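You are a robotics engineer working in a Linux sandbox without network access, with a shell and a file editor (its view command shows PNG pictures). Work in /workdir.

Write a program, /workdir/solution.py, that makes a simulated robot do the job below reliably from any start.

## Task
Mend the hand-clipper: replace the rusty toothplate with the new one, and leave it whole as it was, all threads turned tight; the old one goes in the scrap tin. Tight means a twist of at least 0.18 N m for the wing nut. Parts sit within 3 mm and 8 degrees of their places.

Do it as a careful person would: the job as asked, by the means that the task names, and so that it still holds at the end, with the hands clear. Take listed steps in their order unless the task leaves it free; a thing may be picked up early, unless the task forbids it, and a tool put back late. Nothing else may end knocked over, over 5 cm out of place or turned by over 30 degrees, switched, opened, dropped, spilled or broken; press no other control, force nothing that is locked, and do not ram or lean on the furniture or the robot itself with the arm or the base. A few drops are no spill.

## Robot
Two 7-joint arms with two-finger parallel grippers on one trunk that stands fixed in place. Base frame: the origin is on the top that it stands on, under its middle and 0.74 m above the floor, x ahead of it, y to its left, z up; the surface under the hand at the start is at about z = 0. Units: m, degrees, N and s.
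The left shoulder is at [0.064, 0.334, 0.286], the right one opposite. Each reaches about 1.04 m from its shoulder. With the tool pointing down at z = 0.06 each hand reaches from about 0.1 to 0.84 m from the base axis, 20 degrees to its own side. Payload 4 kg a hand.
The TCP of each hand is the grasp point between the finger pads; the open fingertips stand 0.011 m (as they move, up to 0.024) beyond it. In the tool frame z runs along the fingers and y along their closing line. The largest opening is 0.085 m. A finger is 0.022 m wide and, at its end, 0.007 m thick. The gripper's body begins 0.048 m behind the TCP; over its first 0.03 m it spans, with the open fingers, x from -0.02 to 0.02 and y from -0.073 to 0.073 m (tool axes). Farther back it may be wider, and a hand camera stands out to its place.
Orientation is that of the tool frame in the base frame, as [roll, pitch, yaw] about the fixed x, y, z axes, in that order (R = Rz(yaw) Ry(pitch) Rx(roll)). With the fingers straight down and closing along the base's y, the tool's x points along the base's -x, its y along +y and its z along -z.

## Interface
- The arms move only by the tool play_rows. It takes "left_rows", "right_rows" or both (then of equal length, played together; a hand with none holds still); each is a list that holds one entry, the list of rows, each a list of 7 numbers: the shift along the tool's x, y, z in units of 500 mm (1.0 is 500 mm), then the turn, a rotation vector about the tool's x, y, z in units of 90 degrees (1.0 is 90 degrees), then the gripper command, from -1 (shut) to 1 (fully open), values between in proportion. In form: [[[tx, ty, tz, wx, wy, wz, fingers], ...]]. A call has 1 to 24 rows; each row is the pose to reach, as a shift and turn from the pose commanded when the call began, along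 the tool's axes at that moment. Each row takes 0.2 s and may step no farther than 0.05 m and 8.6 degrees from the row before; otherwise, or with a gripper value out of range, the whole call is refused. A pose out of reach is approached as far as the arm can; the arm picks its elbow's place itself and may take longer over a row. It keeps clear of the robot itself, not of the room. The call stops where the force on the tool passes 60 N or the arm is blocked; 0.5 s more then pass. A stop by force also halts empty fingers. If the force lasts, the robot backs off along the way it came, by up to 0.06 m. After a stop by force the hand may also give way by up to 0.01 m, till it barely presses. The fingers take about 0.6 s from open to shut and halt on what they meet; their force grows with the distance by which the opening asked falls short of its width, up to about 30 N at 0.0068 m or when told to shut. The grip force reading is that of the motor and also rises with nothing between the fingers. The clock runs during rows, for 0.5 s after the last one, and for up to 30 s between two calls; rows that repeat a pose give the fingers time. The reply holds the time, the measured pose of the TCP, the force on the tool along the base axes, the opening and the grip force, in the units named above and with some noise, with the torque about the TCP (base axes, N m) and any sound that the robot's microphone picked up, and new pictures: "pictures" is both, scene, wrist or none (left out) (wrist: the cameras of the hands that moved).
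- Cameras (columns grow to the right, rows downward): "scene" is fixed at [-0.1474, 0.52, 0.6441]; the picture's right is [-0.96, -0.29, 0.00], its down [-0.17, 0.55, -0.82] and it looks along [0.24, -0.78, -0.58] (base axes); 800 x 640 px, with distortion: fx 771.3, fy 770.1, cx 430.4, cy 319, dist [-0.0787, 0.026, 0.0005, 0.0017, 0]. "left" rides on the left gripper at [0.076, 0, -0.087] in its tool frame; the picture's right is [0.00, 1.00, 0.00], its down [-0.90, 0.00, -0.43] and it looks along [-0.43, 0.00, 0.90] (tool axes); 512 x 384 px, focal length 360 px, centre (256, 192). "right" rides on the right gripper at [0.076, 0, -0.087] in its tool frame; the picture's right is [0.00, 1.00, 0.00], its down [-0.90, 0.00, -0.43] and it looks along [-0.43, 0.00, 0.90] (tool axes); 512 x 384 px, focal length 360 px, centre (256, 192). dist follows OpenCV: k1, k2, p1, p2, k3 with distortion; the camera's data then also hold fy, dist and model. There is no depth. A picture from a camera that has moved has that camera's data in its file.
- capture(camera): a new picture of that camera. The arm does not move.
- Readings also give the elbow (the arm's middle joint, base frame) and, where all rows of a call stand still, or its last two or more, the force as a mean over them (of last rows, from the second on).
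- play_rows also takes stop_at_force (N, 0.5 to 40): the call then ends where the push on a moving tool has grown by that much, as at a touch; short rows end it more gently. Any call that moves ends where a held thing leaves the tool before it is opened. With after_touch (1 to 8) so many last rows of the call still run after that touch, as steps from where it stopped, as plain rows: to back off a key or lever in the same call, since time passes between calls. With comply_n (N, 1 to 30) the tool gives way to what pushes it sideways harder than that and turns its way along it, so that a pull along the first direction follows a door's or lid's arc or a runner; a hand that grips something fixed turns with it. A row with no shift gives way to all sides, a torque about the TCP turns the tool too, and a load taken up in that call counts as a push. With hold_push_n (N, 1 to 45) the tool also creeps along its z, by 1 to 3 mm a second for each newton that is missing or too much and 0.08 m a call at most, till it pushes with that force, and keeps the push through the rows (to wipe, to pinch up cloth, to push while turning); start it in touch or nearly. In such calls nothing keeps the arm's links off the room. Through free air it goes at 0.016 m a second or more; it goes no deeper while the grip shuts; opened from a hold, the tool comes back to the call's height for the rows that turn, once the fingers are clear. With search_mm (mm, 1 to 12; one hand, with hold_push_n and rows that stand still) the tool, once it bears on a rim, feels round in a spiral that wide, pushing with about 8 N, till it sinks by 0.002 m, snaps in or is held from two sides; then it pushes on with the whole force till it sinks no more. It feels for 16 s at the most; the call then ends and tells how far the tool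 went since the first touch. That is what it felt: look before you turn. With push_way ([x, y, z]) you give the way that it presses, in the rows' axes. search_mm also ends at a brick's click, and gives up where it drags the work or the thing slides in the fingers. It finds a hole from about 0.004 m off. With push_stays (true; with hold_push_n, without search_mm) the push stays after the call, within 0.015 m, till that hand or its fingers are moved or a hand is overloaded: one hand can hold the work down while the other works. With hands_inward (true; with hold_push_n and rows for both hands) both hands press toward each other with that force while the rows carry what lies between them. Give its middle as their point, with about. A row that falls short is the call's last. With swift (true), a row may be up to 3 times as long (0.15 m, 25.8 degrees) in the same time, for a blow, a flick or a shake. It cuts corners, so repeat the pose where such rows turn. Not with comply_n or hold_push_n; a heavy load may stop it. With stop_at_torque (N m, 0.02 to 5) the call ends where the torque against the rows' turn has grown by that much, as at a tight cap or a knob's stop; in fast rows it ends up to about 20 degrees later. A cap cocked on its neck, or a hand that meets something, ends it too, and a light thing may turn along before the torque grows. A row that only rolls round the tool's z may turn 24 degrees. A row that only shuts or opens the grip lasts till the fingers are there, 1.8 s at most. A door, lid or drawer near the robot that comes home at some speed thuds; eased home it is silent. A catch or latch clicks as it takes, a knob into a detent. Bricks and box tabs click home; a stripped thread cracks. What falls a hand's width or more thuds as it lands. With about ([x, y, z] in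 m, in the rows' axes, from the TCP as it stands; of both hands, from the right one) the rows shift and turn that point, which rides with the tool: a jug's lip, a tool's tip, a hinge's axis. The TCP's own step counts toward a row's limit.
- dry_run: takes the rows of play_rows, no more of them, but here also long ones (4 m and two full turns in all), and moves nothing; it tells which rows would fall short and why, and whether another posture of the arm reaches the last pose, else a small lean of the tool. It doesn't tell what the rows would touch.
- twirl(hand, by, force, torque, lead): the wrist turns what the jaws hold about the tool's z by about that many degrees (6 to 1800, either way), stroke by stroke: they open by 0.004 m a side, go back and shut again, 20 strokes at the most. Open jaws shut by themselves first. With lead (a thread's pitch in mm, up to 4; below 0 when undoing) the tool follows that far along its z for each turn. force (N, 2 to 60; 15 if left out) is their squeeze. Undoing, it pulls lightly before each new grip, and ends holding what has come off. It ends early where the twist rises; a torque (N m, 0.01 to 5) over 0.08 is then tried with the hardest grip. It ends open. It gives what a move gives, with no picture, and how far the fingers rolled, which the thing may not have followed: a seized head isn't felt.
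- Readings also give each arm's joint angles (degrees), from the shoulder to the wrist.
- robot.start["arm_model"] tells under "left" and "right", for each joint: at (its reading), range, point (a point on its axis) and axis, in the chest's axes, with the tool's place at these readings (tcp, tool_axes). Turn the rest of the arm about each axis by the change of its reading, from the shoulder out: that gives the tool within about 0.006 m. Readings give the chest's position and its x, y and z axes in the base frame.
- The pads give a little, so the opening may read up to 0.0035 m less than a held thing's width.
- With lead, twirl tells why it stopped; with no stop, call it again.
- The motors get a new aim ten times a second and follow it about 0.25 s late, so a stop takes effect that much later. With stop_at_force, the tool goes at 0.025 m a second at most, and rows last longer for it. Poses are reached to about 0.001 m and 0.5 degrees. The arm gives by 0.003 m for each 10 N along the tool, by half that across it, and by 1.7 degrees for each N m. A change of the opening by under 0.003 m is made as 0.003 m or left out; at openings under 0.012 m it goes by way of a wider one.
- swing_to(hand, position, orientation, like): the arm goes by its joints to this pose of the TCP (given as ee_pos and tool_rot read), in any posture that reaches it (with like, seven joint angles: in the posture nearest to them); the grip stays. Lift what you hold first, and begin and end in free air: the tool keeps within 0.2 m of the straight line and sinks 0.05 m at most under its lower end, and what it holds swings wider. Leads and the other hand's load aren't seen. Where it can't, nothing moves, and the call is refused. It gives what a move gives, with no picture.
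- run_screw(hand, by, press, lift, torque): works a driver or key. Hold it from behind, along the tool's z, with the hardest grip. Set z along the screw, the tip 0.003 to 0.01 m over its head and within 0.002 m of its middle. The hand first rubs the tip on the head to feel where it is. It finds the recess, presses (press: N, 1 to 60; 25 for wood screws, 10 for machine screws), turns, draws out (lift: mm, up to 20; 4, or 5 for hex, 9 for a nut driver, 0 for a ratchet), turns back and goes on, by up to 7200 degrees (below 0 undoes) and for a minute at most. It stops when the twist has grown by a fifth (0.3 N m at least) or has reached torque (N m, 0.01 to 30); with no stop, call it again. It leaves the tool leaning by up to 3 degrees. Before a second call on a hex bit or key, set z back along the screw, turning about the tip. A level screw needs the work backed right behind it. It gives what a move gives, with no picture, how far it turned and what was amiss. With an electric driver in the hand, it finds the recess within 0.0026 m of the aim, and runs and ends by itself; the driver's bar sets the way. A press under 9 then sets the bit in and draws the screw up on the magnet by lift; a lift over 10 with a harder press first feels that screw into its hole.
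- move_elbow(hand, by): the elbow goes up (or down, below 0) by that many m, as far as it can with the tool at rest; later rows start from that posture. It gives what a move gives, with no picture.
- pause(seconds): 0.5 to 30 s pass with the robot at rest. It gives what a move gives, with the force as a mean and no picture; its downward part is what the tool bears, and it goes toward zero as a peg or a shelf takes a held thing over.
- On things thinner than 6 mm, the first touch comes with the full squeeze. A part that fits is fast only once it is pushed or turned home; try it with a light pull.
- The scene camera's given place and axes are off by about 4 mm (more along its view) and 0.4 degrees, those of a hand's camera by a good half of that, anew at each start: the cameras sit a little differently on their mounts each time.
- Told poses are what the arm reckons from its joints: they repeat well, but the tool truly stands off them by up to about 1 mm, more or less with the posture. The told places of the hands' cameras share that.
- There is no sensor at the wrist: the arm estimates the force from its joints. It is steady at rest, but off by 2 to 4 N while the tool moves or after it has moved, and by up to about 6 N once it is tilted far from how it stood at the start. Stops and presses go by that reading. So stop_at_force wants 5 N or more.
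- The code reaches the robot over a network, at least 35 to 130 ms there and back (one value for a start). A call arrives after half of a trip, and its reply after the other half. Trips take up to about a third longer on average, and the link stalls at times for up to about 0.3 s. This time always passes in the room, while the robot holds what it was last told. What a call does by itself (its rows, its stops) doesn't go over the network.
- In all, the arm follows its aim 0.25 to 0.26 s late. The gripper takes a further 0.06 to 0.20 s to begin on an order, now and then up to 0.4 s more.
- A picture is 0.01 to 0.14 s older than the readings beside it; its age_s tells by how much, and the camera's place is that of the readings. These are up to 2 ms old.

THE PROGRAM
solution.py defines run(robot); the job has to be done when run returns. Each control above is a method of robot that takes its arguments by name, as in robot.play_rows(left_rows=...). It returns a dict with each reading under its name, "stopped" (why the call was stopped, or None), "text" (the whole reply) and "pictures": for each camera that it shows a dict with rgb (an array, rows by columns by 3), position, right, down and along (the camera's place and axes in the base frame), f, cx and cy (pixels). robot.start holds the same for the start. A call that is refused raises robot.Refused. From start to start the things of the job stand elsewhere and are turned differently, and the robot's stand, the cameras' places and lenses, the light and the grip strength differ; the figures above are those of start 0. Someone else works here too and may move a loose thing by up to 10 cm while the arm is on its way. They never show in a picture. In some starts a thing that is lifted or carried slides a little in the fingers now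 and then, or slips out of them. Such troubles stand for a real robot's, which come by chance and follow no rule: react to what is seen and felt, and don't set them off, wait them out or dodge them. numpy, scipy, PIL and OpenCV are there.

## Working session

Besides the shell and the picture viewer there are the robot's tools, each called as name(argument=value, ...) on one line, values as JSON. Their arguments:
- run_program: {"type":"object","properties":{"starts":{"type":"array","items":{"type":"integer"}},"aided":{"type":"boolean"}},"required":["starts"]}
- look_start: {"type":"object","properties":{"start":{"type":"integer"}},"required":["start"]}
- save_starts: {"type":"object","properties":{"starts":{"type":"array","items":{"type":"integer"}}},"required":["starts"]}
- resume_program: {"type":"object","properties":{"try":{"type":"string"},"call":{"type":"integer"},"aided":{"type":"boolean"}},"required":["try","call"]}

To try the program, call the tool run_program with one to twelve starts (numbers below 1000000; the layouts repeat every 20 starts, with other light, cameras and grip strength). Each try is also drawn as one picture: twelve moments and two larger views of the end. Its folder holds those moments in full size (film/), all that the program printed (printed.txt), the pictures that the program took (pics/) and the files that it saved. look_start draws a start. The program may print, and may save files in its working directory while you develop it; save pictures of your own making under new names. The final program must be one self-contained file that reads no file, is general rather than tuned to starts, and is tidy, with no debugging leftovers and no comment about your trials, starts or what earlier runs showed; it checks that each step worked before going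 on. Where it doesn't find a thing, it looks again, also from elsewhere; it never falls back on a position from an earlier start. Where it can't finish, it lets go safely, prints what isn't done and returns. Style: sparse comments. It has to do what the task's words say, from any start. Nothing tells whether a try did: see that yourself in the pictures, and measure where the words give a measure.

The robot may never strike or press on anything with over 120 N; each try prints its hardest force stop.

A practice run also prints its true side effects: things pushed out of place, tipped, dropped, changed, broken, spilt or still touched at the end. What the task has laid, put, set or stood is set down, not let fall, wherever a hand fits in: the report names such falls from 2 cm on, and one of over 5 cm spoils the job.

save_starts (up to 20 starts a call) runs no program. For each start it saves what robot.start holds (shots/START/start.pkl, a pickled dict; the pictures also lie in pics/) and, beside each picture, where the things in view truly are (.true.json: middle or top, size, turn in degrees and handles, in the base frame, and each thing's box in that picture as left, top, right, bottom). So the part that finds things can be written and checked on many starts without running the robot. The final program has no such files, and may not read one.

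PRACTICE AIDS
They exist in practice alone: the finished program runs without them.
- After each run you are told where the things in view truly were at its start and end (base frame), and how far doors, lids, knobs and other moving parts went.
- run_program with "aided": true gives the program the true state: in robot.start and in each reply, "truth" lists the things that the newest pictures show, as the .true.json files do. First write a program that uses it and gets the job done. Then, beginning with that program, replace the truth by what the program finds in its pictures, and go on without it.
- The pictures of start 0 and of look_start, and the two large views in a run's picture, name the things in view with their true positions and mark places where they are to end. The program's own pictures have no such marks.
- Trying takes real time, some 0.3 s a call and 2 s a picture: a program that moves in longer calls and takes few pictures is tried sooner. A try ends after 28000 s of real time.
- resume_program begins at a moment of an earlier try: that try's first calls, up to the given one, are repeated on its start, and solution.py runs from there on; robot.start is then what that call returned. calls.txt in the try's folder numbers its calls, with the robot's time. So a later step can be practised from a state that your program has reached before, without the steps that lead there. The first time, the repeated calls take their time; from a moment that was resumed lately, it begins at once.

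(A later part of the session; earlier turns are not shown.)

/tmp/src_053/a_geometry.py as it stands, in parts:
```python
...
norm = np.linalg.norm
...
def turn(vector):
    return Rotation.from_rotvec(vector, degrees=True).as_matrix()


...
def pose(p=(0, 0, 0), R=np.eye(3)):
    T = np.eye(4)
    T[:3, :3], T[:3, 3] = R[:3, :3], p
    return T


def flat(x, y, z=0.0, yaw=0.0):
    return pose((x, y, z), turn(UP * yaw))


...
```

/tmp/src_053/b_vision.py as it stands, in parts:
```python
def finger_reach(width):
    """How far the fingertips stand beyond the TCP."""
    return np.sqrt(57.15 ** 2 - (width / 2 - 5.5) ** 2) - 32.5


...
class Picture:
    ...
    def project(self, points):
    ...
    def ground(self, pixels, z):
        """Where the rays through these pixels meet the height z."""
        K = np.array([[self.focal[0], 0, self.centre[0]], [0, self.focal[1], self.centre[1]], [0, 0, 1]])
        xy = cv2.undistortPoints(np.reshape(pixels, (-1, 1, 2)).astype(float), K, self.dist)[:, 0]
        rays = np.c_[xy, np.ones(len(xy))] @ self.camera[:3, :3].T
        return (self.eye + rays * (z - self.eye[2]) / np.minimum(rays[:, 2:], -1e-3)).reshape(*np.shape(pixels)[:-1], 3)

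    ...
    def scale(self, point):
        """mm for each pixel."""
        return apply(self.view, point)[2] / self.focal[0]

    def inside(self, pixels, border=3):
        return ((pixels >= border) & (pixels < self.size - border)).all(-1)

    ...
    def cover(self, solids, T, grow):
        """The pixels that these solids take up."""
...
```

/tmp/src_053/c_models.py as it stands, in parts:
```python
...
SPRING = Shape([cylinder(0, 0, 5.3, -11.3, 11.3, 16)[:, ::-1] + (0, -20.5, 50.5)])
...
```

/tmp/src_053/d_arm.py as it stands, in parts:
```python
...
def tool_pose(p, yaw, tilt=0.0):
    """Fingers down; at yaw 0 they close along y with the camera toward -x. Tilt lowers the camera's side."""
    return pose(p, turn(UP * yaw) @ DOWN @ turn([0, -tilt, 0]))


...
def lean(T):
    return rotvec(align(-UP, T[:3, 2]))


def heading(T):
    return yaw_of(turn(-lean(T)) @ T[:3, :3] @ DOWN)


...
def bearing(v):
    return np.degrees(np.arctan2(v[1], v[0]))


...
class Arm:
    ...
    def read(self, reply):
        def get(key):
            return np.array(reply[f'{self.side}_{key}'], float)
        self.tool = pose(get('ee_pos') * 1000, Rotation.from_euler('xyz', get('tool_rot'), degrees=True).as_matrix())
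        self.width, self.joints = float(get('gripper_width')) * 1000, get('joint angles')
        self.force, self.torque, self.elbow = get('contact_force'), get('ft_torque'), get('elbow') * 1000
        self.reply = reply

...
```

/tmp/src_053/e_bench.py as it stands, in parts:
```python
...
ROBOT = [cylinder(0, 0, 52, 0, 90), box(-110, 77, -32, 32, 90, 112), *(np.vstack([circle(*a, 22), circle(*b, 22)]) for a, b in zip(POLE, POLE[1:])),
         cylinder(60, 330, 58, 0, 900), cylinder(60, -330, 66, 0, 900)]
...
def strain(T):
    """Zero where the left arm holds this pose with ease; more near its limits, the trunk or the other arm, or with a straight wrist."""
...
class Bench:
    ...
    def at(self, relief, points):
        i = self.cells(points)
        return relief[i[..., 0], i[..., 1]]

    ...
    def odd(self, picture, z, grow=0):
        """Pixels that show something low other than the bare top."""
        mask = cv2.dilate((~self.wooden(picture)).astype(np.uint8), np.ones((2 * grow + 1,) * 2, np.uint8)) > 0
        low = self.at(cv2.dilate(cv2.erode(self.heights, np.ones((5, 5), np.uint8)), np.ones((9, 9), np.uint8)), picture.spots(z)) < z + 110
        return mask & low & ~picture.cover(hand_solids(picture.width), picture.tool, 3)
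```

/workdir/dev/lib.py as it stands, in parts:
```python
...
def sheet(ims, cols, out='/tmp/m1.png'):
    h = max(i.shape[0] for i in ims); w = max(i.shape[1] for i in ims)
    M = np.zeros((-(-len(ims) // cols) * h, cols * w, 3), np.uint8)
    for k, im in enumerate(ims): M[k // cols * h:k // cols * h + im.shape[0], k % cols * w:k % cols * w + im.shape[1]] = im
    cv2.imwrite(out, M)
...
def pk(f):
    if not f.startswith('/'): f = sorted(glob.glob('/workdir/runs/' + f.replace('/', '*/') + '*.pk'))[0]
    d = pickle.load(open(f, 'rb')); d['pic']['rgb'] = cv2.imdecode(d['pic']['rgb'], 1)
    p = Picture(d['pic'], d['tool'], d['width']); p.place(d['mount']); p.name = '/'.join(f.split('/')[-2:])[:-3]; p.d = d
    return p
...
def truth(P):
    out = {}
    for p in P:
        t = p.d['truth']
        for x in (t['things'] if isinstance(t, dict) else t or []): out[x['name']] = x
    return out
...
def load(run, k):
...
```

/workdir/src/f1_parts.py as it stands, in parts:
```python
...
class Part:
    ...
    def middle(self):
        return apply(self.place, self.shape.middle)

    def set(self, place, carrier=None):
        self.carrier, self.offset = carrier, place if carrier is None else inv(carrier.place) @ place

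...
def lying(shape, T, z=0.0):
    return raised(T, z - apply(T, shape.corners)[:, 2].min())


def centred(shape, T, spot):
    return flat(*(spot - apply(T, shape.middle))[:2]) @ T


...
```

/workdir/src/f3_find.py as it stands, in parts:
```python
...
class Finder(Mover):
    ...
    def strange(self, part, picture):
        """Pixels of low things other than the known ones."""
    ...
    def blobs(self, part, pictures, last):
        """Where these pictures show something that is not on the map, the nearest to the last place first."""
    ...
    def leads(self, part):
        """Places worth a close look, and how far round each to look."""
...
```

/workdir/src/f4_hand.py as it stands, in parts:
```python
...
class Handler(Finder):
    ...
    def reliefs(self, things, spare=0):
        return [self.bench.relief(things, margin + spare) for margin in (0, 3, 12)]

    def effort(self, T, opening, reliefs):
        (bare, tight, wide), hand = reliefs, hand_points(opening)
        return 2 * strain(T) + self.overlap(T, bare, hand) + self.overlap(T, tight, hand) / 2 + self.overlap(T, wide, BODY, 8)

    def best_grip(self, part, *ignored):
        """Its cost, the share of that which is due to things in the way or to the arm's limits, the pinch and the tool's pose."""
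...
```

```bash
cd /workdir; cat src/f4_hand.py
```

```text
HANDOVER = pose((360, -50, 410), np.array([[-1.0, 0, 0], [0, 0, 1], [0, 1, 0]]))
READY = HANDOVER @ flat(0, 0, -60, -80), (-43, 25, -28, 126, -70, 90, -24)


class Handler(Finder):
    """Picks the parts up and lays them down."""
    straight, scrapped, shifted, shunned = False, False, False, ()

    def reliefs(self, things, spare=0):
        return [self.bench.relief(things, margin + spare) for margin in (0, 3, 12)]

    def effort(self, T, opening, reliefs):
        (bare, tight, wide), hand = reliefs, hand_points(opening)
        return 2 * strain(T) + self.overlap(T, bare, hand) + self.overlap(T, tight, hand) / 2 + self.overlap(T, wide, BODY, 8)

    def best_grip(self, part, *ignored):
        """Its cost, the share of that which is due to things in the way or to the arm's limits, the pinch and the tool's pose."""
        clipper = [BLOCK] + [p for p in self.parts if p.fitted] if part.fitted else []
        reliefs = self.reliefs(self.things(*self.kin(part), *clipper, *ignored))
        best = 1200, 1200, None, None
        for cost, pinch, grip in part.grips():
            if cost < best[0] and (slant := norm(lean(T := part.place @ grip))) < 58:
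                effort = self.effort(T, pinch.opening, reliefs)
                cost += effort + abs(self.arm.spin(T)) / 40 + max(slant - 42, 0) + 2 * max(abs(90 - angle(T[:3, 1], UP)) - 15, 0)
                if cost < best[0] and part.astray:
                    cost += tilt_of(part.righted(grip, pinch))
                best = min(best, (cost, effort, pinch, T), key=lambda o: o[0])
        return best

    def choose_grip(self, part):
        _, _, pinch, T = self.best_grip(part)
        if pinch is None:
            raise Trouble(f'the {part.name} lies where the fingers do not get at it')
        part.pinch = pinch
        return T

    def neighbours(self, point, reach):
        """The parts that lie loose near this point."""
        loose = [p for p in self.parts if not (p.fitted or p.lost or p.carrier)]
        return [p for p in loose if norm((apply(p.place, p.shape.corners) - point)[:, :2], axis=1).min() < reach]

    def hindrance(self, part):
        """A loose part that has to go before this one can be taken."""
        effort = self.best_grip(part)[1]
        if effort > 60:
            gains = {p: effort - self.best_grip(part, *self.kin(p))[1] for p in self.neighbours(part.middle, part.shape.radius + 40) if p is not part}
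            return max((p for p in gains if gains[p] > 40), key=gains.get, default=None)
        return None

    def approach(self, part, T):
        opening, up = part.pinch.opening, unit(UP - T[:3, 1] * T[2, 1])
        if abs(wrap(heading(T) - heading(self.arm.aim))) > 10 or norm(lean(T) - lean(self.arm.aim)) > 10:
            self.hover(T, 45, (opening,))
        for height, within in ((22, 0.6), (0, 0.4)):
            if self.arm.move(pose(up * height) @ T, opening, pace=5, stop_at_force=8):
                for other in self.neighbours(T[:3, 3], 35):
                    other.lost = True
                self.go(raised(self.arm.aim, 30))
                raise Trouble(f'the fingers met something beside the {part.name}')
            self.arm.settle(pose(up * height) @ T, within=within)

    def shut(self, part):
        if not self.arm.shuts_on(part.pinch.width):
            self.let_go(part)
            raise Trouble(f'the {part.name} was not between the fingers')

    def let_go(self, part):
        self.arm.grip(part.pinch.opening)
        if part.carrier is self.arm:
            part.set(part.place)
        self.go(raised(self.arm.aim, 30))

    def reach_for(self, part, choose):
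        """Comes over the part and looks, till it lies where it was thought to."""
        for _ in range(3):
            T, before = choose(part), part.middle
            self.hover(T, 45, (85, 60, part.pinch.opening))
            if not self.spot(part, self.arm.picture()):
                break
            if norm((part.middle - before)[:2]) < 8:
                return choose(part)
        self.miss(part, 'is not where it was')

    def pick(self, part):
        part = self.hindrance(part) or part
        if not part.fitted and (part.fumbles > 1 or self.best_grip(part)[1] > 400) and self.make_room(part):
            part.fumbles = 0
            self.miss(part, 'was hard to get at')
        part.fumbles += 1
        self.take(part, self.reach_for(part, self.choose_grip))
        part.fumbles = 0
        lift = part.entry + 4 if part.fitted else max(part.entry + 4, 12) if part.astray else 12
        self.straight = part.pinch is part.usual and norm(lean(self.arm.aim)) < 1 and not part.astray
        if not (self.straight or part.astray):
            self.shunned += (part.middle,)
        part.fitted = part.faulty = part.astray = False
        if self.arm.move(raised(self.arm.aim, lift), pace=5, stop_at_force=15):
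            raise Trouble(f'the {part.name} is stuck')

    def make_room(self, part):
        """Draws the part into the open, or the tin away from it."""
        points = apply(part.place, part.shape.points)
        beyond_tin = (np.abs(apply(inv(self.tin), points)[:, :2]) - (48, 36)).max(1)
        if (beyond_tin < 0).mean() > 0.2:
            return False
        if self.best_grip(part, TIN)[1] < self.best_grip(part)[1] - 100 and self.shift_tin():
            return True
        spots = [apply(part.place, p.tip) + UP * 4.5 for p in part.others[:2]] if part.long else [(*part.middle[:2], points[:, 2].max())]
        return self.drag(points, spots, self.things(*self.kin(part)), 35) is not None or beyond_tin.min() < 30 and self.shift_tin()

    def shift_tin(self):
        """Draws the tin a little aside, once at the most."""
        rims, scrap = apply(self.tin, np.array([(52, 0, 24), (-52, 0, 24), (0, 40, 24), (0, -40, 24)])), [self.old] if self.scrapped else []
        if self.shifted or (shift := self.drag(apply(self.tin, TIN.points), rims, self.things(TIN, *scrap), 27)) is None:
            return False
        self.shifted, self.tin = True, shift @ self.tin
        for plate in scrap:
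            plate.set(shift @ plate.place)
        return True

    def drag(self, points, spots, things, length):
        """Presses the shut fingertips on one of these spots of a thing, and draws it toward more room. Returns the shift, if any."""
        arm, reliefs, near = self.arm, self.reliefs(things), self.bench.relief(things, 30) > 0

        def crowding(shift):
            moved = points + shift * np.array([0.3, 0.6, 1])[:, None, None]
            return 5 * (self.bench.at(reliefs[0], moved) > moved[..., 2] + 2).mean() + self.bench.at(near, moved).mean()
        shift = pose(min((turn(UP * way) @ (length, 0, 0) for way in range(0, 360, 15)), key=crowding))
        leans = [(0, 0, 0)] + [(*axis, slant) for axis in ((1, 0), (-1, 0), (0, 1), (0, -1)) for slant in (3, 20, 32, 44)]
        poses = [tool_pose(spot, yaw) @ pose(R=turn((x * slant, y * slant, 0))) @ flat(8 * y, -5 * x, -finger_reach(1))
                 for spot in spots for yaw in range(0, 360, 15) for x, y, slant in leans]
        efforts = [self.effort(T, 1, reliefs) + self.effort(shift @ T, 1, reliefs) for T in poses]
        effort, T = min(zip(efforts, poses), key=lambda o: o[0] + norm(lean(o[1])) + abs(arm.spin(o[1])) / 40)
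        if effort > 100:
            return None
        self.hover(T, 30, (1,))
        arm.settle(arm.aim)
        borne = arm.move(raised(T, -8), pace=3, stop_at_force=5) and arm.tool[2, 3] < T[2, 3] + 5
        if borne:
            arm.move(raised(arm.aim, -2), hold=1)
            arm.move(shift @ arm.aim, pace=4, stop_at_force=15)
        self.go(raised(arm.aim, 30))
        return shift if borne else None

    def take(self, part, T):
        """Shuts the fingers on the part, and sees how it then sits in them."""
        arm = self.arm
        self.approach(part, T)
        self.shut(part)
        picture, others = self.showing(part, arm.picture()), self.screens(part)
        tip, across = apply(part.place, part.pinch.tip), arm.tool[:3, 1]
        shift = across * ((arm.tool[:3, 3] - tip) @ across)
        squeezed, frame = pose(shift) @ about(tip, align(T[:3, 1], across)) @ part.place, flat(*(tip + shift), heading(arm.tool))
        stayed = [fit(part.shape, S, [picture], (0, 2, 0, 0, 0, 4), frame, others) for S in (squeezed, part.place)]
        crept = [fit(part.shape, pose(arm.tool[:3, 0] * x) @ squeezed, [picture], (2, 2, 0, 0, 0, 4), frame, others) for x in (-2, 2)]
        part.set(max(stayed + [(S, score - 0.15) for S, score in crept], key=lambda f: f[1])[0], arm)
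        part.held, part.slid = imprint(part.shape, part.place, picture, others), False

    def turn_over(self, part):
        """The right hand takes a long part by its tail, and rolls it upright."""
        arm, idle = self.arm, self.idle
        tail = pose(part.others[-1].tip, HANDOVER) @ flat(0, 0, -finger_reach(part.pinch.width))

        def tool(first, last, dip):
            return self.holding(part, HANDOVER @ pose(R=turn((dip, 0, 0))) @ flat(0, 0, 0, first - last) @ inv(tail))
        first, last, dip = min(itertools.product(range(-180, 1, 10), (0, -180), (0, 10, 20, 30)), key=lambda o: norm(lean(tool(*o))))
        self.travel(tool(first, last, dip))
        self.regard(part, arm.picture())
        T = part.place @ tail @ flat(0, 0, 0, last)
        idle.swing(*READY)
        if idle.move(T @ flat(0, 0, -60), 45) or idle.move(T, pace=5, stop_at_force=8) or not idle.shuts_on(part.pinch.width + 1):
            raise Trouble(f'the right hand does not get hold of the {part.name}')
        arm.grip(45)
        part.set(part.place, idle)
        arm.move(pose((*arm.aim[:2, 3], HANDOVER[2, 3] + 85), turn((-10, 0, 0)) @ arm.aim[:3, :3]))
        idle.move(HANDOVER @ flat(0, 0, 0, last), spin=first - last)

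    def take_back(self, part):
        if not self.idle.shuts_on(part.pinch.width + 1):
            raise Slipped(f'the {part.name} is no longer held')
        part.pinch, self.straight = part.usual, False
        grip = part.usual.grip(part.usual.yaws[0])
        self.hover(part.place @ grip, 45, (60,))
        self.spot(part, self.arm.picture())
        self.take(part, part.place @ grip)
        self.retire()

    def retire(self):
        """Sends the right hand back out of the way."""
        if self.rest and self.idle.aim is not self.rest[0]:
            self.idle.grip(45)
            self.idle.move(self.idle.aim @ flat(0, 0, -60), pace=10)
            self.idle.swing(*self.rest)

    def regard(self, part, picture):
        """Sees whether the part has slid in the fingers."""
        if self.arm.width < part.pinch.width - 5:
            raise Slipped(f'the {part.name} is no longer held')
        frame, others = self.arm.tool @ flat(0, 0, finger_reach(part.pinch.width) - 5), self.screens(part)
        pictures, slack = [self.showing(part, picture)], (0.5, 0.1, 2, 0.5, 2, 0.3)
        _, still = fit(part.held, part.place, pictures, (0.05,) * 6, frame, others, (1, 0.8))
        T, slid = max((fit(part.held, raised(part.place, -drop), pictures, slack, frame, others) for drop in (-2, 0, 2, 4, 6, 8)), key=lambda f: f[1])
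        if slid > min(still + 0.15, 1.7 * still + 0.01):
            part.set(T, self.arm)
            part.slid = True

    def holding(self, part, goal):
        """The tool pose that brings the held part to goal."""
        return goal @ inv(part.offset)

    def parking(self, part):
        """A bare spot nearby, from which the part is easy to take again."""
        things, here, level = self.things(*self.cargo()), part.middle, part.righted(inv(part.offset), part.pinch)
        upright, reliefs = tilt_of(level) < 1, self.reliefs(things, 6)
        clear, wide = self.bench.relief(things, 33 if upright or part.long else 70), self.bench.relief(things, 12)
        spots = self.bench.centres[::4, ::4][clear[::4, ::4] == 0]
        spots = spots[(spots[:, 0] > (90 if upright else 220)) & (norm(spots - self.block[:3, 3], axis=1) < 480)]
        hurdles = self.bench.at(clear, here + np.linspace(0, 1, 16)[:, None, None] * (spots - here)).max(0)
        options = [(norm(spot - here) + 2 * max(hurdle - 80, 0) + abs(swing) / 2, spot, swing)
                   for spot, hurdle in zip(spots, hurdles) if all(norm(spot - s) > 60 for s in self.shunned) for swing in range(-180, 180, 30)]
        least, best = 80, None
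        for _, spot, swing in sorted(options, key=lambda o: o[0]):
            goal = centred(part.shape, flat(0, 0, 0, heading(self.arm.aim) + swing) @ level, spot)
            corners, T = apply(goal, part.shape.corners), self.holding(part, goal)
            corners = np.vstack([corners, corners - corners[:, 2:] * goal[:3, 2]])
            if self.bench.at(clear, corners).max() > 0 or corners[:, 0].min() < 90 or abs(self.arm.spin(T)) > 181:
                continue
            cost = sum(self.hardship(S, wide, hand_points(part.pinch.opening), -2) for S in ([T] if upright else [T, T @ part.withdrawal]))
            if upright and cost < least:
                grips = [goal @ part.usual.grip(yaw) for yaw in part.usual.yaws]
                cost += min(self.effort(S, part.usual.opening, reliefs) + self.hardship(raised(S, 45), wide, hand_points(85), 8) for S in grips)
            if cost == 0:
                return goal
            if cost < least:
                least, best = cost, goal
        if best is None:
            raise Trouble('there is no free spot on the table')
        return best

    def set_down(self, part, goal):
        """Lowers the part till it is borne, and lets go."""
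        self.travel(raised(self.holding(part, goal), 30))
        self.regard(part, self.arm.picture())
        T = self.holding(part, goal)
        doubt = 7 if part.pinch is part.usual else 14
        touched = self.arm.move(raised(T, doubt + 1), pace=5, stop_at_force=7) or self.arm.move(raised(T, -doubt), pace=2, stop_at_force=5)
        if touched != 'touch' or self.arm.tool[2, 3] > T[2, 3] + doubt:
            self.go(raised(self.arm.aim, 20))
            self.shunned += (apply(goal, part.shape.middle),)
            raise Trouble(f'the {part.name} did not come down as it should')
        self.arm.grip(part.pinch.opening)
        part.set(goal)

    def park(self, part):
        """A part that is laid down askew sinks toward upright as the hand draws back, and is then looked for."""
        goal = self.parking(part)
        self.set_down(part, goal)
        part.lost = tilt_of(goal) > 1
        if part.lost:
            self.go(self.arm.aim @ part.withdrawal, pace=8)
        self.go(raised(self.arm.aim, 30))
        part.lost = part.lost or not self.spot(part, self.arm.picture())
```

```bash
cd /workdir; cat src/g_job.py
```

```text
PITCH, TWIST = 1.0, 0.55
SHIFTS = ((0, 0), (0, -1.1), (-1.1, 0), (0, 1.1), (1.1, 0), (1.3, -1.3), (-1.3, -1.3), (-1.3, 1.3), (1.3, 1.3))


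def rolled(T, by, lead, pace):
    shares = np.linspace(0, 1, int(np.ceil(abs(by) / pace)) + 1)[1:]
    return between(T, raised(T, lead * by / 360), by, shares)


class Job(Handler):
    tight = inspected = False

    def window(self):
        """The lower end of the half turn of the wrist that is freest over the stud."""
        relief, body = self.bench.relief([], 12), hand_points(self.nut.usual.opening)
        grips = {yaw: self.block @ self.nut.usual.grip(yaw) for yaw in range(-90, 300, 15)}
        rolls = {yaw: posture(grips[90])[1] + 90 - yaw for yaw in grips}
        costs = {yaw: self.hardship(T, relief, body, 8) + max(abs(rolls[yaw]) - 120, 0) / 4 + 1e5 * (abs(rolls[yaw]) > 160) for yaw, T in grips.items()}
        return yaw_of(self.block) + min(range(-90, 120, 15), key=lambda low: sum(costs[low + a] for a in range(0, 181, 15)) + abs(low) / 50)

    def roll(self, by, lead=0.0, pace=15, **options):
        return self.arm.play(rolled(self.arm.aim, by, lead, pace), **options)

    def comes_off(self):
        """A light pull on the nut."""
        arm, T = self.arm, self.arm.aim
        z = max(arm.tool[2, 3], T[2, 3])
        arm.move(raised(T, z + 4 - T[2, 3]), hold=1)
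        free = arm.tool[2, 3] > z + 2.3
        if not free:
            arm.move(T)
        return free

    def regrip(self, by):
        back = [self.arm.aim] + rolled(self.arm.aim, by, 0, 22.5)
        if self.arm.play(back + back[-1:] * 2, [self.nut.usual.opening] * (len(back) + 1) + [0]):
            raise Trouble('the fingers do not get round the wing nut')
        self.shut(self.nut)

    def grasp_nut(self, low):
        """Takes the nut on the stud with the wrist in the half turn from low."""
        nut = self.nut
        nut.pinch = nut.usual
        self.reach_for(nut, lambda _: self.block @ nut.usual.grip(low + 90 - yaw_of(self.block)))
        grip = nut.usual.grip(next(yaw for yaw in nut.usual.yaws if (yaw_of(nut.place) + yaw - low + 10) % 360 < 180))
        self.approach(nut, nut.place @ grip)
        self.shut(nut)
        return grip

    def unscrew(self):
        nut, arm, low = self.nut, self.arm, self.window()
        grip = self.grasp_nut(low)
        self.tight = False
        for _ in range(26):
            self.roll(90 - wrap(heading(arm.aim) - low - 90), PITCH)
            if arm.aim[2, 3] > grip[2, 3] + 3 and self.comes_off():
                nut.set(arm.tool @ inv(grip), arm)
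                nut.held, nut.fitted, nut.faulty = imprint(NUT, nut.place, arm.picture(), ()), False, False
                return self.go(raised(arm.aim, 10))
            self.regrip(-180)
        raise Trouble('the wing nut does not come off')

    def start_nut(self):
        nut, arm, low = self.nut, self.arm, self.window()
        for _ in self.entries(nut, [low + 180 - heading(self.holding(nut, self.block))]):
            arm.move(raised(arm.aim, -1.5))
            self.roll(-180, PITCH, 12)
            if not self.comes_off():
                self.let_go(nut)
                nut.fitted = True
                return
            self.go(raised(arm.aim, 3))
            self.roll(180)
        raise Trouble('the wing nut does not catch the thread')

    def tighten(self):
        """Half turns till the wrist feels the twist rise, then small steps, with the twist measured at rest."""
        nut, arm, low = self.nut, self.arm, self.window()
        lowest = self.grasp_nut(low)[2, 3] - 0.5
        slack, steps = arm.twist(), 0
        for _ in range(70):
            room = 90 + wrap(heading(arm.aim) - low - 90)
            if room < 12:
                self.regrip(180)
            elif not steps:
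                steps = 12 * bool(self.roll(-room, PITCH * (arm.aim[2, 3] > lowest), stop_at_torque=0.45))
            else:
                self.roll(-12)
                steps, twist = steps - 1, arm.twist()
                slack = min(slack, twist - 0.1) if steps == 11 else slack
                if twist - slack > TWIST or arm.width > nut.usual.width + 2.5 and twist - slack > TWIST / 2:
                    self.tight = True
                    self.roll(1.5)
                    return self.let_go(nut)
        raise Trouble('the wing nut does not get tight')

    def look_at_tin(self):
        for distance in (260, 420):
            picture = self.view(self.tin[:3, 3], distance)
            if self.find_tin([picture]):
                return picture
        self.find_tin(self.tour())
        raise Trouble('the tin is not where it was')

    def scrap(self):
        part = self.old
        for _ in range(3):
            before = self.tin
            self.hover(self.holding(part, self.in_tin(part)), 90)
            if not self.find_tin([self.arm.picture()]):
                self.look_at_tin()
            if norm(self.tin[:3, 3] - before[:3, 3]) < 10:
                break
        self.set_down(part, self.in_tin(part))
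        self.go(raised(self.arm.aim, 30))
        self.check_tin()

    def check_tin(self):
        picture = self.look_at_tin()
        rust = self.bench.rusty(picture) & picture.cover(TIN.solids[:1], raised(self.tin, 4), 0)
        self.scrapped = rust.sum() * picture.scale(self.tin[:3, 3]) ** 2 > 220
        if not self.scrapped:
            self.miss(self.old, 'is not in the tin')
        self.old.set(centred(PLATE, self.old.place, picture.ground(np.median(np.argwhere(rust), 0)[::-1], 8)))

    def in_tin(self, part):
        relief, body = self.bench.relief(self.things(*self.cargo()), 6), hand_points(part.pinch.opening)
        options = []
        for swing in range(-180, 180, 20):
            for tilt in (0, -12, 12, -22, 22, -32, 32):
                T = centred(part.shape, lying(part.shape, tool_pose((0, 0, 0), heading(self.arm.aim) + swing, tilt) @ part.offset, 4), self.tin[:3, 3])
                options.append((2 * self.hardship(self.holding(part, T), relief, body, -3) + min(tilt_of(T), 40) + abs(tilt) / 9 + abs(swing) / 30, T))
        return min(options, key=lambda o: o[0])[1]

    def sight(self, part):
        picture = self.arm.picture()
        others = self.things()[2:]
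        self.block = fit(BLOCK, self.block, [picture], (1, 1, 0, 0, 0, 0.3), self.block, others, (3, 2, 1.5, 1, 0.8))[0]
        self.regard(part, picture)

    def entries(self, part, turns):
        """Lowers the hole of the held part onto the stud or the pins, each time a little elsewhere; gives its turn on the block."""
        arm = self.arm
        relief, body = self.bench.relief([], 12), hand_points(part.pinch.width)

        def tool(dz, yaw, shift=(0, 0)):
            return self.holding(part, self.block @ flat(*shift, part.entry + dz) @ part.turned(yaw))
        yaw = min(turns, key=lambda t: self.hardship(tool(-part.entry, t), relief, body, 8) + abs(arm.spin(tool(0, t))) / 40)
        self.travel(tool(14, yaw))
        self.sight(part)
        for shift in SHIFTS:
            self.go(tool(3, yaw, shift), hold=1)
            self.sight(part)
            self.go(tool(3, yaw, shift))
            if arm.settle(tool(3, yaw, shift), apply(part.offset, (0, 0, STUD_TOP - part.entry)), 0.25):
                arm.move(tool(-14 if part is self.nut else -min(part.entry, 7), yaw, shift), pace=1.5, stop_at_force=11 if part in (self.cover, self.washer) else 5)
                if part is self.nut or arm.tool[2, 3] < tool(-3.5, yaw)[2, 3]:
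                    yield yaw
            self.go(raised(arm.aim, 5))

    def press(self, T, shift):
        """Shifts the held part, and lowers it till it is borne. Returns how far over T the tool then stands."""
        arm, goal = self.arm, pose(self.block[:3, :3] @ (*shift, 0)) @ T
        if any(shift):
            arm.move(raised(goal, arm.tool[2, 3] - goal[2, 3]), hold=1)
        arm.move(raised(goal, -2), pace=1.5, stop_at_force=5)
        return arm.tool[2, 3] - T[2, 3]

    def put_on(self, part):
        arm = self.arm
        yaw = next(self.entries(part, part.turns), None)
        if yaw is None:
            raise Trouble(f'the {part.name} does not go on')
        seat = self.block @ part.turned(yaw)
        T = raised(arm.aim, self.holding(part, seat)[2, 3] - arm.aim[2, 3])
        if arm.aim[2, 3] > T[2, 3] + 4:
            arm.move(raised(T, 3), pace=4, stop_at_force=8)
        highs = []
        for shift in SHIFTS[:5] * 3:
            highs.append(high := self.press(T, shift))
            if high < 0.9 or len(highs) > 4 and high > highs[-5] - 0.5:
                break
        if part.bias or any(shift):
            high = self.press(T, (0, part.bias))
        if high > (2 if part.slid or part.failures > 1 else 1.1):
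            part.failures += 1
            if part.failures > 1 and part is not self.new:
                self.stack()[-1 if part.failures == 2 else 0].faulty = True
            raise Trouble(f'the {part.name} does not go home')
        self.let_go(part)
        part.set(seat)
        part.fitted = True
        arm.move(raised(arm.aim, 20), 85)
        picture = arm.picture()
        if not self.spot(part, picture):
            self.miss(part, 'is not seen in its place')
        part.faulty = not part.sits(part.place, self.block)
        if part is self.spring and not part.faulty:
            part.set(self.lever.place, self.lever)
        if part is self.lever and not part.faulty and not self.sprung([picture]):
            self.miss(self.spring, 'is not in its place')

    def tuck(self):
        """Pushes the spring back along its trough, with the other finger behind the lever's stop."""
        lever, pinch = self.lever, Pinch((1, -20.5, 46.5), (90, 270), 30, 58)
        lever.pinch, reliefs = pinch, self.reliefs(self.things(*self.kin(lever)))
        grips = [pinch.grip(yaw, tilt) for tilt in (0, -12, 12, -22, 22) for yaw in pinch.yaws]
        self.approach(lever, self.reach_for(lever, lambda _: min((lever.place @ g for g in grips), key=lambda T: self.effort(T, pinch.opening, reliefs))))
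        for opening in (44, 38, 34, pinch.width):
            self.arm.grip(opening)
        self.let_go(lever)
        picture = self.arm.picture()
        if not (self.spot(lever, picture) and self.sprung([picture])):
            self.miss(self.spring, 'is not in its place')
        if self.spring.faulty:
            self.spring.failures += 1
            self.spring.faulty = self.spring.failures < 2

    def find(self, part):
        """A rusty plate that has fallen into the tin is set down anew, and left there only if that keeps failing."""
        self.recover(part)
        if part is self.nut:
            self.tight = False
        if part is self.old and (np.abs(apply(inv(self.tin), part.middle)) < (50, 38, 22)).all():
            part.failures += 1
            self.scrapped, part.astray = part.failures > 4, part.failures <= 4

    def inspect(self):
        if self.old.failures <= 4:
            self.check_tin()
        if not any(self.spot(self.nut, self.view(self.nut.middle, 215, yaw_of(self.block) + yaw)) for yaw in (90, 270)):
            self.miss(self.nut, 'is not seen in its place')
        self.nut.faulty = self.nut.place[2, 3] > 3
        self.inspected = not self.nut.faulty

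    def order(self):
        return [p for p in (self.new, self.handle, self.lever, self.spring, self.cover, self.washer, self.nut) if p.carrier is not self.lever]

    def stack(self):
        return [p for p in [self.old] + self.order() if p.fitted]

    def next_step(self):
        """What is to be done now, as its name, a method and the method's arguments."""
        if not self.surveyed:
            return 'find the things', self.survey
        for part in self.parts:
            if part.carrier is self.idle:
                return f'take back the {part.name}', self.take_back, part
        order, stack = self.order(), self.stack()
        held = next((p for p in self.parts if p.carrier is self.arm), None)
        lost = min((p for p in self.parts if p.lost), key=lambda p: p.searches, default=None)
        stray = max((p for p in self.parts if p.astray and not p.lost), key=lambda p: p.middle[2], default=None)
        if lost and not (lost.searches and (held or stray)):
            return f'find the {lost.name}', self.find, lost
        sound = stack == order[:len(stack)] and not any(p.faulty for p in stack)
        wanted = stray or (None if not sound else self.old if not self.scrapped else order[len(stack)] if stack != order else None)
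        if held is self.old:
            return 'put the rusty toothplate in the tin', self.scrap
        if held and held is wanted and self.straight:
            return (f'put on the {held.name}', self.start_nut) if held is self.nut else (f'put on the {held.name}', self.put_on, held)
        if held:
            return (f'turn over the {held.name}', self.turn_over, held) if held.overturned() else (f'lay the {held.name} aside', self.park, held)
        if self.spring.faulty and self.spring.carrier is self.lever and not stray:
            return 'push the spring back', self.tuck
        if wanted:
            return f'pick up the {wanted.name}', self.pick, wanted
        if not sound:
            return ('unscrew the wing nut', self.unscrew) if stack[-1] is self.nut else (f'take off the {stack[-1].name}', self.pick, stack[-1])
        if not self.tight:
            return 'tighten the wing nut', self.tighten
        if not self.inspected:
            return 'look the work over', self.inspect
        return None

    def doubt(self, trouble):
        """Forgets what is no longer sure after this trouble."""
        self.straight = False
        for part in self.parts:
            if part.astray or part.carrier in (self.arm, self.idle) and isinstance(trouble, Slipped):
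                part.set(part.place)
                part.lost, part.fitted = True, False

    def withdraw(self):
        """Gets the hands into free air again."""
        if not any(part.carrier is self.idle for part in self.parts):
            self.retire()
        if not self.cargo():
            self.arm.grip(max(self.arm.opening, min(self.arm.width + 12, 85)))
        if self.arm.move(raised(self.arm.aim, np.clip(135 - self.arm.aim[2, 3], 0, 60)), pace=5, stop_at_force=20) == 'short' and self.bench:
            self.edge_away()

    def give_up(self, part):
        """Lowers a part straight down till it is borne, and lets go."""
        hand = part.carrier
        hand.move(raised(hand.aim, -hand.aim[2, 3]), pace=4, stop_at_force=6)
        hand.grip(part.pinch.opening)
        part.set(part.place)
        hand.move(raised(hand.aim, 100))

    def attempt(self, name, step, *arguments):
        try:
            step(*arguments)
            return True
        except (Trouble, self.arm.robot.Refused, ValueError, IndexError) as trouble:
            print(f'{name}: {trouble}')
            self.doubt(trouble)
            return False

    def work(self):
        failed = []
        for _ in range(150):
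            step = self.next_step()
            if not step or failed.count(step[0]) >= 9 or len(failed) >= 30:
                break
            if not (self.attempt('raise the elbow', self.limber) and self.attempt(*step)):
                failed.append(step[0])
                self.attempt('draw back', self.withdraw)
        for part in self.parts:
            if part.carrier is self.arm:
                self.attempt(f'lay the {part.name} aside', self.park, part)
            if part.carrier in (self.arm, self.idle):
                self.attempt(f'let go of the {part.name}', self.give_up, part)
        self.attempt('lift the hand clear', self.arm.move, uplifted(self.arm.aim, 200))
        print(f'Not done: {step[0]}, and what follows it.' if step else 'The clipper is mended.')


def run(robot):
    Job(robot).work()
```

```bash
cd /workdir; cat src/*.py > solution.py; python -m py_compile solution.py && echo ok; python -m pyflakes solution.py 2>/dev/null | head; cat dev/lib.py; ls runs | tail -30; ls runs/053_start188 runs/053_start188/pics | head -30
```

```text
ok
import pickle, glob, sys, re, time
for f in sorted(glob.glob('/workdir/src/*.py')):
    exec(compile(open(f).read(), f, 'exec'))
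CAL = {s: np.load(f'/workdir/dev/cal{s}.npy') for s in (5, 16)}
def mount_of(s): return pose(CAL[s][:3] * 1000, turn(np.degrees(CAL[s][3:])))
def old(name):
    f = glob.glob('/workdir/runs/' + name.replace('/', '*/') + '.pkl')[0]
    d = pickle.load(open(f, 'rb'))
    p = Picture(d['pic'], pose(d['p'] * 1000, d['R']), d['w'] * 1000)
    s = int(re.search(r'start(\d+)', f).group(1))
    if s in CAL: p.place(mount_of(s))
    p.name = name
    return p
def draw(pic, items, scale=3, crop=None, hand=False):
    im = cv2.resize(pic.rgb[..., ::-1], None, fx=scale, fy=scale, interpolation=cv2.INTER_CUBIC)
    allp = []
    for k, (shape, T) in enumerate(items):
        idx, X, u, n = pic.edges(shape, T, [o for j, o in enumerate(items) if j != k])
        allp.append(u)
        for q in (u + 0.5) * scale - 0.5: cv2.circle(im, (int(round(q[0] * 16)), int(round(q[1] * 16))), 14, [(0, 0, 255), (0, 255, 0), (255, 0, 255)][k % 3], -1, cv2.LINE_AA, 4)
    if hand:
        h = hand_shape(pic.width); i = h.outline(apply(inv(pic.tool), pic.eye))
        for q in (pic.project(apply(pic.tool, h.points[i])) + 0.5) * scale: cv2.circle(im, (int(np.clip(q[0], -9, 9999)), int(np.clip(q[1], -9, 9999))), 2, (0, 255, 255), -1)
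    if crop:
        u = np.vstack(allp[:1]); c = (u.min(0) + u.max(0)) / 2 if len(u) else pic.size / 2
        c = np.clip(c, np.array(crop) / 2, pic.size - np.array(crop) / 2)
        x0, y0 = ((c - np.array(crop) / 2) * scale).astype(int)
        im = im[y0:y0 + int(crop[1] * scale), x0:x0 + int(crop[0] * scale)].copy()
    cv2.putText(im, getattr(pic, 'name', ''), (3, 12), 0, 0.45, (0, 255, 255), 1)
    return im
def sheet(ims, cols, out='/tmp/m1.png'):
    h = max(i.shape[0] for i in ims); w = max(i.shape[1] for i in ims)
    M = np.zeros((-(-len(ims) // cols) * h, cols * w, 3), np.uint8)
    for k, im in enumerate(ims): M[k // cols * h:k // cols * h + im.shape[0], k % cols * w:k % cols * w + im.shape[1]] = im
    cv2.imwrite(out, M)
np.set_printoptions(precision=2, suppress=True, linewidth=200)
def pk(f):
    if not f.startswith('/'): f = sorted(glob.glob('/workdir/runs/' + f.replace('/', '*/') + '*.pk'))[0]
    d = pickle.load(open(f, 'rb')); d['pic']['rgb'] = cv2.imdecode(d['pic']['rgb'], 1)
    p = Picture(d['pic'], d['tool'], d['width']); p.place(d['mount']); p.name = '/'.join(f.split('/')[-2:])[:-3]; p.d = d
    return p
def pks(run, pat=''):
    return [pk(f) for f in sorted(glob.glob(f'/workdir/runs/{run}*/*{pat}*.pk'))]
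def small(p, s=0.6):
    im = cv2.resize(p.rgb[..., ::-1], None, fx=s, fy=s, interpolation=cv2.INTER_AREA); cv2.putText(im, p.name[:44], (3, 12), 0, 0.4, (0, 255, 255), 1); return im
def run_pics(r): return [pk(f) for f in sorted(glob.glob(f'/workdir/runs/{r}/*.pk'))]
def truth(P):
    out = {}
    for p in P:
        t = p.d['truth']
        for x in (t['things'] if isinstance(t, dict) else t or []): out[x['name']] = x
    return out
NAMES={'wing nut':NUT,'washer':WASHER,'head cover':COVER,'finger lever':LEVER,'thumb handle':HANDLE,'new toothplate':PLATE,'rusty toothplate':PLATE,'spring':SPRING}
def compare(P):
    for p in P:
        st=p.d['state']; tr=truth([p])
        for n,(T,c,f) in st['parts'].items():
            t=tr.get(n.replace('washer','brass washer'))
            if t and T is not None and c=='arm':
                X=apply(T,NAMES[n].corners); print(p.name[-22:],n,'est',apply(T,NAMES[n].middle).round(1),round(yaw_of(T),1),'true',np.array(t['centre'])*1000,t['yaw'],'tilt',t['tilt'],'z',np.array(t['foot_top_z'])*1000,X[:,2].min().round(1))
class FakeRobot:
    class Refused(Exception): pass
def load(run, k):
    s = pickle.load(open(f'/workdir/runs/{run}/state{k:02d}.sv', 'rb'))
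    r = FakeRobot(); r.start = dict(pictures={x: dict(position=[0, 0, 0], right=[1, 0, 0], down=[0, 1, 0], along=[0, 0, 1]) for x in ('left', 'right')})
    for x in ('left', 'right'):
        r.start.update({f'{x}_ee_pos': s['aim'][:3, 3] / 1000, f'{x}_tool_rot': Rotation.from_matrix(s['aim'][:3, :3]).as_euler('xyz', degrees=True), f'{x}_gripper_width': s['opening'] / 1000,
                        f'{x}_joint angles': [0] * 6 + [posture(s['aim'])[1]], f'{x}_contact_force': [0] * 3, f'{x}_elbow': [0] * 3, f'{x}_ft_torque': [0] * 3})
    job = Job(r); src = open('/workdir/dev/hook2.py').read(); i = src.index('def _load'); g = dict(globals(), _calls=[0], _count=[0]); exec(src[i:src.index('RESUME = None')], g); g['_load'](job, s)
    job.path = []
    def play(poses, openings=None, **o):
        job.path += poses; job.arm.aim = job.arm.tool = poses[-1]
        if openings: job.arm.opening = job.arm.width = openings[-1]
    job.arm.play = play
    return job
def mapview(job, paths=(), s=3):
    h = job.bench.relief(job.things(), 0); im = cv2.applyColorMap(np.clip(h * 255 / 300, 0, 255).astype(np.uint8), cv2.COLORMAP_JET); im[h == 0] = 255
    im = cv2.resize(im, None, fx=s, fy=s, interpolation=cv2.INTER_NEAREST)
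    for pts in paths:
        for q in (pts[:, :2] - job.bench.CORNER) / 3 * s: cv2.circle(im, (int(q[1]), int(q[0])), 1, (0, 0, 0), -1)
    return im[::-1, ::-1].copy()
def leaflet_pts(t):
    c = np.array(t['centre']) * 1000; T = flat(c[0], c[1], 0, t['yaw'])
    return T, np.array([(x, -96 + s * 152, s * 265) for x in np.linspace(-208, 208, 100) for s in np.linspace(0, 1, 40)])
def bench_of(r):
    P = [pk(f) for f in sorted(glob.glob(f'/workdir/runs/{r}/*.pk'))[:13]]
    st = P[-1].d['state']
    b = Bench(P[:7]); b.explain(BLOCK.solids, st['block']); b.explain(TIN.solids, st['tin'])
    for p in P[7:11]: b.carve(p)
    b.explain(PLATE.solids, st['parts']['new toothplate'][0])
    return b, st, P
050_start165
050_start166
050_start167
050_start168
050_start169
051_start151
052_start170
052_start171
052_start172
052_start173
052_start174
052_start175
052_start176
052_start177
052_start178
052_start179
052_start180
052_start182
053_start181
053_start183
053_start184
053_start185
053_start186
053_start187
053_start188
053_start189
053_start191
053_start194
053_start197
053_start199
runs/053_start188:
001_tour-survey.pk
002_tour-survey.pk
003_tour-survey.pk
004_tour-survey.pk
005_tour-survey.pk
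006_tour-survey.pk
007_tour-survey.pk
008_tour-survey.pk
009_view-survey.pk
010_view-survey.pk
011_view-survey.pk
012_view-survey.pk
013_reach_for-grasp_nut.pk
014_unscrew-attempt.pk
015__mend1-attempt.pk
016_view-leads.pk
017_view-recover.pk
018_view-recover.pk
019_view-recover.pk
020_reach_for-pick.pk
021_take-pick.pk
022_set_down-f.pk
023_park-attempt.pk
024_reach_for-pick.pk
025_take-pick.pk
026_set_down-f.pk
027_park-attempt.pk
028_reach_for-pick.pk
029_take-pick.pk
```

```bash
cd /workdir; ls runs/053_start188 | sed -n '30,200p' | tr '\n' ' '; echo; tail -30 runs/053_start188/printed.txt | cut -c1-200
```

```text
030__mend1-attempt.pk 031_view-leads.pk 032_view-recover.pk 033_view-recover.pk 034_view-recover.pk 035_view-leads.pk 036_view-recover.pk 037_view-recover.pk 038_view-recover.pk 039_tour-leads.pk 040_tour-leads.pk 041_tour-leads.pk 042_tour-leads.pk 043_tour-leads.pk 044_tour-leads.pk 045_tour-leads.pk 046_tour-leads.pk 047_view-recover.pk 048_view-recover.pk 049_view-recover.pk 050_view-recover.pk 051_view-recover.pk 052_view-recover.pk 053_view-leads.pk 054_view-recover.pk 055_view-recover.pk 056_view-recover.pk 057_reach_for-pick.pk 058_take-pick.pk 059_set_down-f.pk 060_park-attempt.pk 061_view-leads.pk 062_view-recover.pk 063_view-recover.pk 064_view-recover.pk 065_tour-leads.pk 066_tour-leads.pk 067_tour-leads.pk 068_tour-leads.pk 069_tour-leads.pk 070_tour-leads.pk 071_tour-leads.pk 072_tour-leads.pk 073_view-recover.pk 074_view-recover.pk 075_view-recover.pk 076_view-recover.pk 077_view-recover.pk 078_view-recover.pk calls.txt discern019.dc discern034.dc discern038.dc discern049.dc discern052.dc discern056.dc discern064.dc discern075.dc discern078.dc film film.png log.txt pics printed.txt solution.py state01.sv state02.sv state03.sv state04.sv state05.sv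 state06.sv state07.sv state08.sv state09.sv state10.sv state11.sv state12.sv state13.sv state14.sv state15.sv 
lay the wing nut aside: forced
lay the finger lever aside: forced
find the spring: the spring is not to be seen
find the spring: the spring is not to be seen
stopped at 16
```

```bash
cd /workdir; cat > /tmp/t1.py <<'EOF'
exec(open('/workdir/dev/lib.py').read())
job = load('053_start188', 14)
P = [pk(f) for f in sorted(glob.glob('/workdir/runs/053_start188/*tour-leads.pk'))[:8]]
sp = job.spring
t = np.array([55.,5,5])
ims=[]
for p in P:
    u = p.project(t)
    if not p.inside(u): continue
    i=u.round().astype(int)
    blue=job.bench.blue(p); odd=job.bench.odd(p,8); rob=p.cover(ROBOT,np.eye(4),0)
    w=(slice(max(i[1]-20,0),i[1]+20),slice(max(i[0]-20,0),i[0]+20))
    print(p.name,u,'dist',norm(p.eye-t).round(),'blue',blue[w].sum(),'odd',(blue&odd)[w].sum(),'notrob',(blue&odd&~rob)[w].sum(), 'h', job.bench.at(job.bench.heights,t))
    im=p.rgb[...,::-1].copy(); im[rob]=(im[rob]*0.6+np.array([0,0,100])).astype(np.uint8); im[blue]=(255,0,0)
    ims.append(im)
print(job.blobs(sp,P,np.array([300,0,0.])))
sheet(ims,2)
EOF
python /tmp/t1.py
```

```text
053_start188/041_tour-leads [358.48 283.28] dist 649.0 blue 44 odd 44 notrob 21 h 0.0
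053_start188/042_tour-leads [250.61 302.62] dist 615.0 blue 45 odd 45 notrob 21 h 0.0
053_start188/044_tour-leads [117.98 373.1 ] dist 648.0 blue 63 odd 59 notrob 20 h 0.0
053_start188/045_tour-leads [155.7  314.31] dist 618.0 blue 43 odd 43 notrob 20 h 0.0
053_start188/046_tour-leads [409.96 302.95] dist 581.0 blue 0 odd 0 notrob 0 h 0.0
[]
```

```bash
cd /workdir; cat > /tmp/t2.py <<'EOF'
exec(open('/workdir/dev/lib.py').read())
job = load('053_start188', 14)
P = [pk(f) for f in sorted(glob.glob('/workdir/runs/053_start188/*tour-leads.pk'))[:8]]
sp = job.spring
tr = truth(P); print({k:(np.round(np.array(v['centre'])*1000,1),v.get('yaw')) for k,v in tr.items() if 'spring' in k})
def blobs(self, part, pictures, last):
    found = []
    for picture in pictures:
        mask = self.strange(part, picture) & ~picture.cover(ROBOT[part is self.spring:], np.eye(4), 0)
        mask = cv2.erode(mask.astype(np.uint8), np.ones((3, 3) if part is self.spring else (9, 9), np.uint8))
        _, _, stats, middles = cv2.connectedComponentsWithStats(mask)
        for area, pixel in zip(stats[1:, cv2.CC_STAT_AREA], middles[1:]):
            spot = picture.ground(pixel, 8)
            print('  ',picture.name[-16:],spot.round(),round(area * picture.scale(spot) ** 2),round(norm(spot-picture.eye)))
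blobs(job,sp,P,None)
for x,y in ((57.5,5),(62,5),(70,5),(55,22),(45,38)):
    sp.set(centred(SPRING, lying(SPRING, flat(0,0,0,90+bearing((x,y)))), np.array([x,y,0.])));sp.lost=False; sp.astray=False; sp.fitted=False
    c,e,pin,T=job.best_grip(sp)
    print(x,y,round(c),round(e),None if pin is None else (pin.width, lean(T).round(), round(heading(T)), round(strain(T))))
EOF
python /tmp/t2.py
```

```text
{'coil spring': (array([55.,  5.,  6.]), 71.0)}
   8/041_tour-leads [58.  6.  8.] 39 644
   8/042_tour-leads [58.  6.  8.] 45 611
   8/044_tour-leads [58.  4.  8.] 57 643
   8/045_tour-leads [57.  5.  8.] 34 615
57.5 5 1200 1200 None
62 5 1200 1200 None
70 5 1200 1200 None
55 22 1200 1200 None
45 38 1200 1200 None
```

```bash
cd /workdir; cat > /tmp/t3.py <<'EOF'
exec(open('/workdir/dev/lib.py').read())
job = load('053_start188', 14)
sp = job.spring
for x,y in ((57.5,5),(62,5),(70,5),(85,5),(100,5),(55,22),(45,38)):
    sp.set(centred(SPRING, lying(SPRING, flat(0,0,0,90+bearing((x,y)))), np.array([x,y,0.])));sp.lost=False; sp.astray=False; sp.fitted=False
    things=job.things(sp); reliefs=job.reliefs(things)
    spots=[(*sp.middle[:2],10.6)]
    leans = [(0, 0, 0)] + [(*axis, slant) for axis in ((1, 0), (-1, 0), (0, 1), (0, -1)) for slant in (3, 20, 32, 44, 55)]
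    poses = [tool_pose(spot, yaw) @ pose(R=turn((a * slant, b * slant, 0))) @ flat(8 * b, -5 * a, -finger_reach(1))
                 for spot in spots for yaw in range(0, 360, 15) for a, b, slant in leans]
    ef=[job.effort(T,1,reliefs) for T in poses]; k=int(np.argmin(ef))
    T=poses[k]
    print(x,y,round(ef[k]),lean(T).round(),round(strain(T)), 'grip', [round(v) for v in job.best_grip(sp)[:2]])
EOF
python /tmp/t3.py
```

```text
57.5 5 1500 [28. 48.  0.] 0 grip [1200, 1200]
62 5 1500 [28. 48.  0.] 0 grip [1200, 1200]
70 5 1500 [ 0. 44.  0.] 0 grip [1200, 1200]
85 5 1500 [ 0. 44.  0.] 0 grip [807, 702]
100 5 0 [ 0. 32.  0.] 0 grip [44, 0]
55 22 1500 [ 0. 55.  0.] 0 grip [1200, 1200]
45 38 1500 [ 0. 55.  0.] 0 grip [1200, 1200]
```

```bash
cd /workdir; cat src/*.py > solution.py; cp solution.py /tmp/solution_054.py; rm -rf /tmp/src_054; cp -r src /tmp/src_054; grep -nE "open\(|pickle|truth|/tmp|workdir" solution.py
```

```text
(no output)
```

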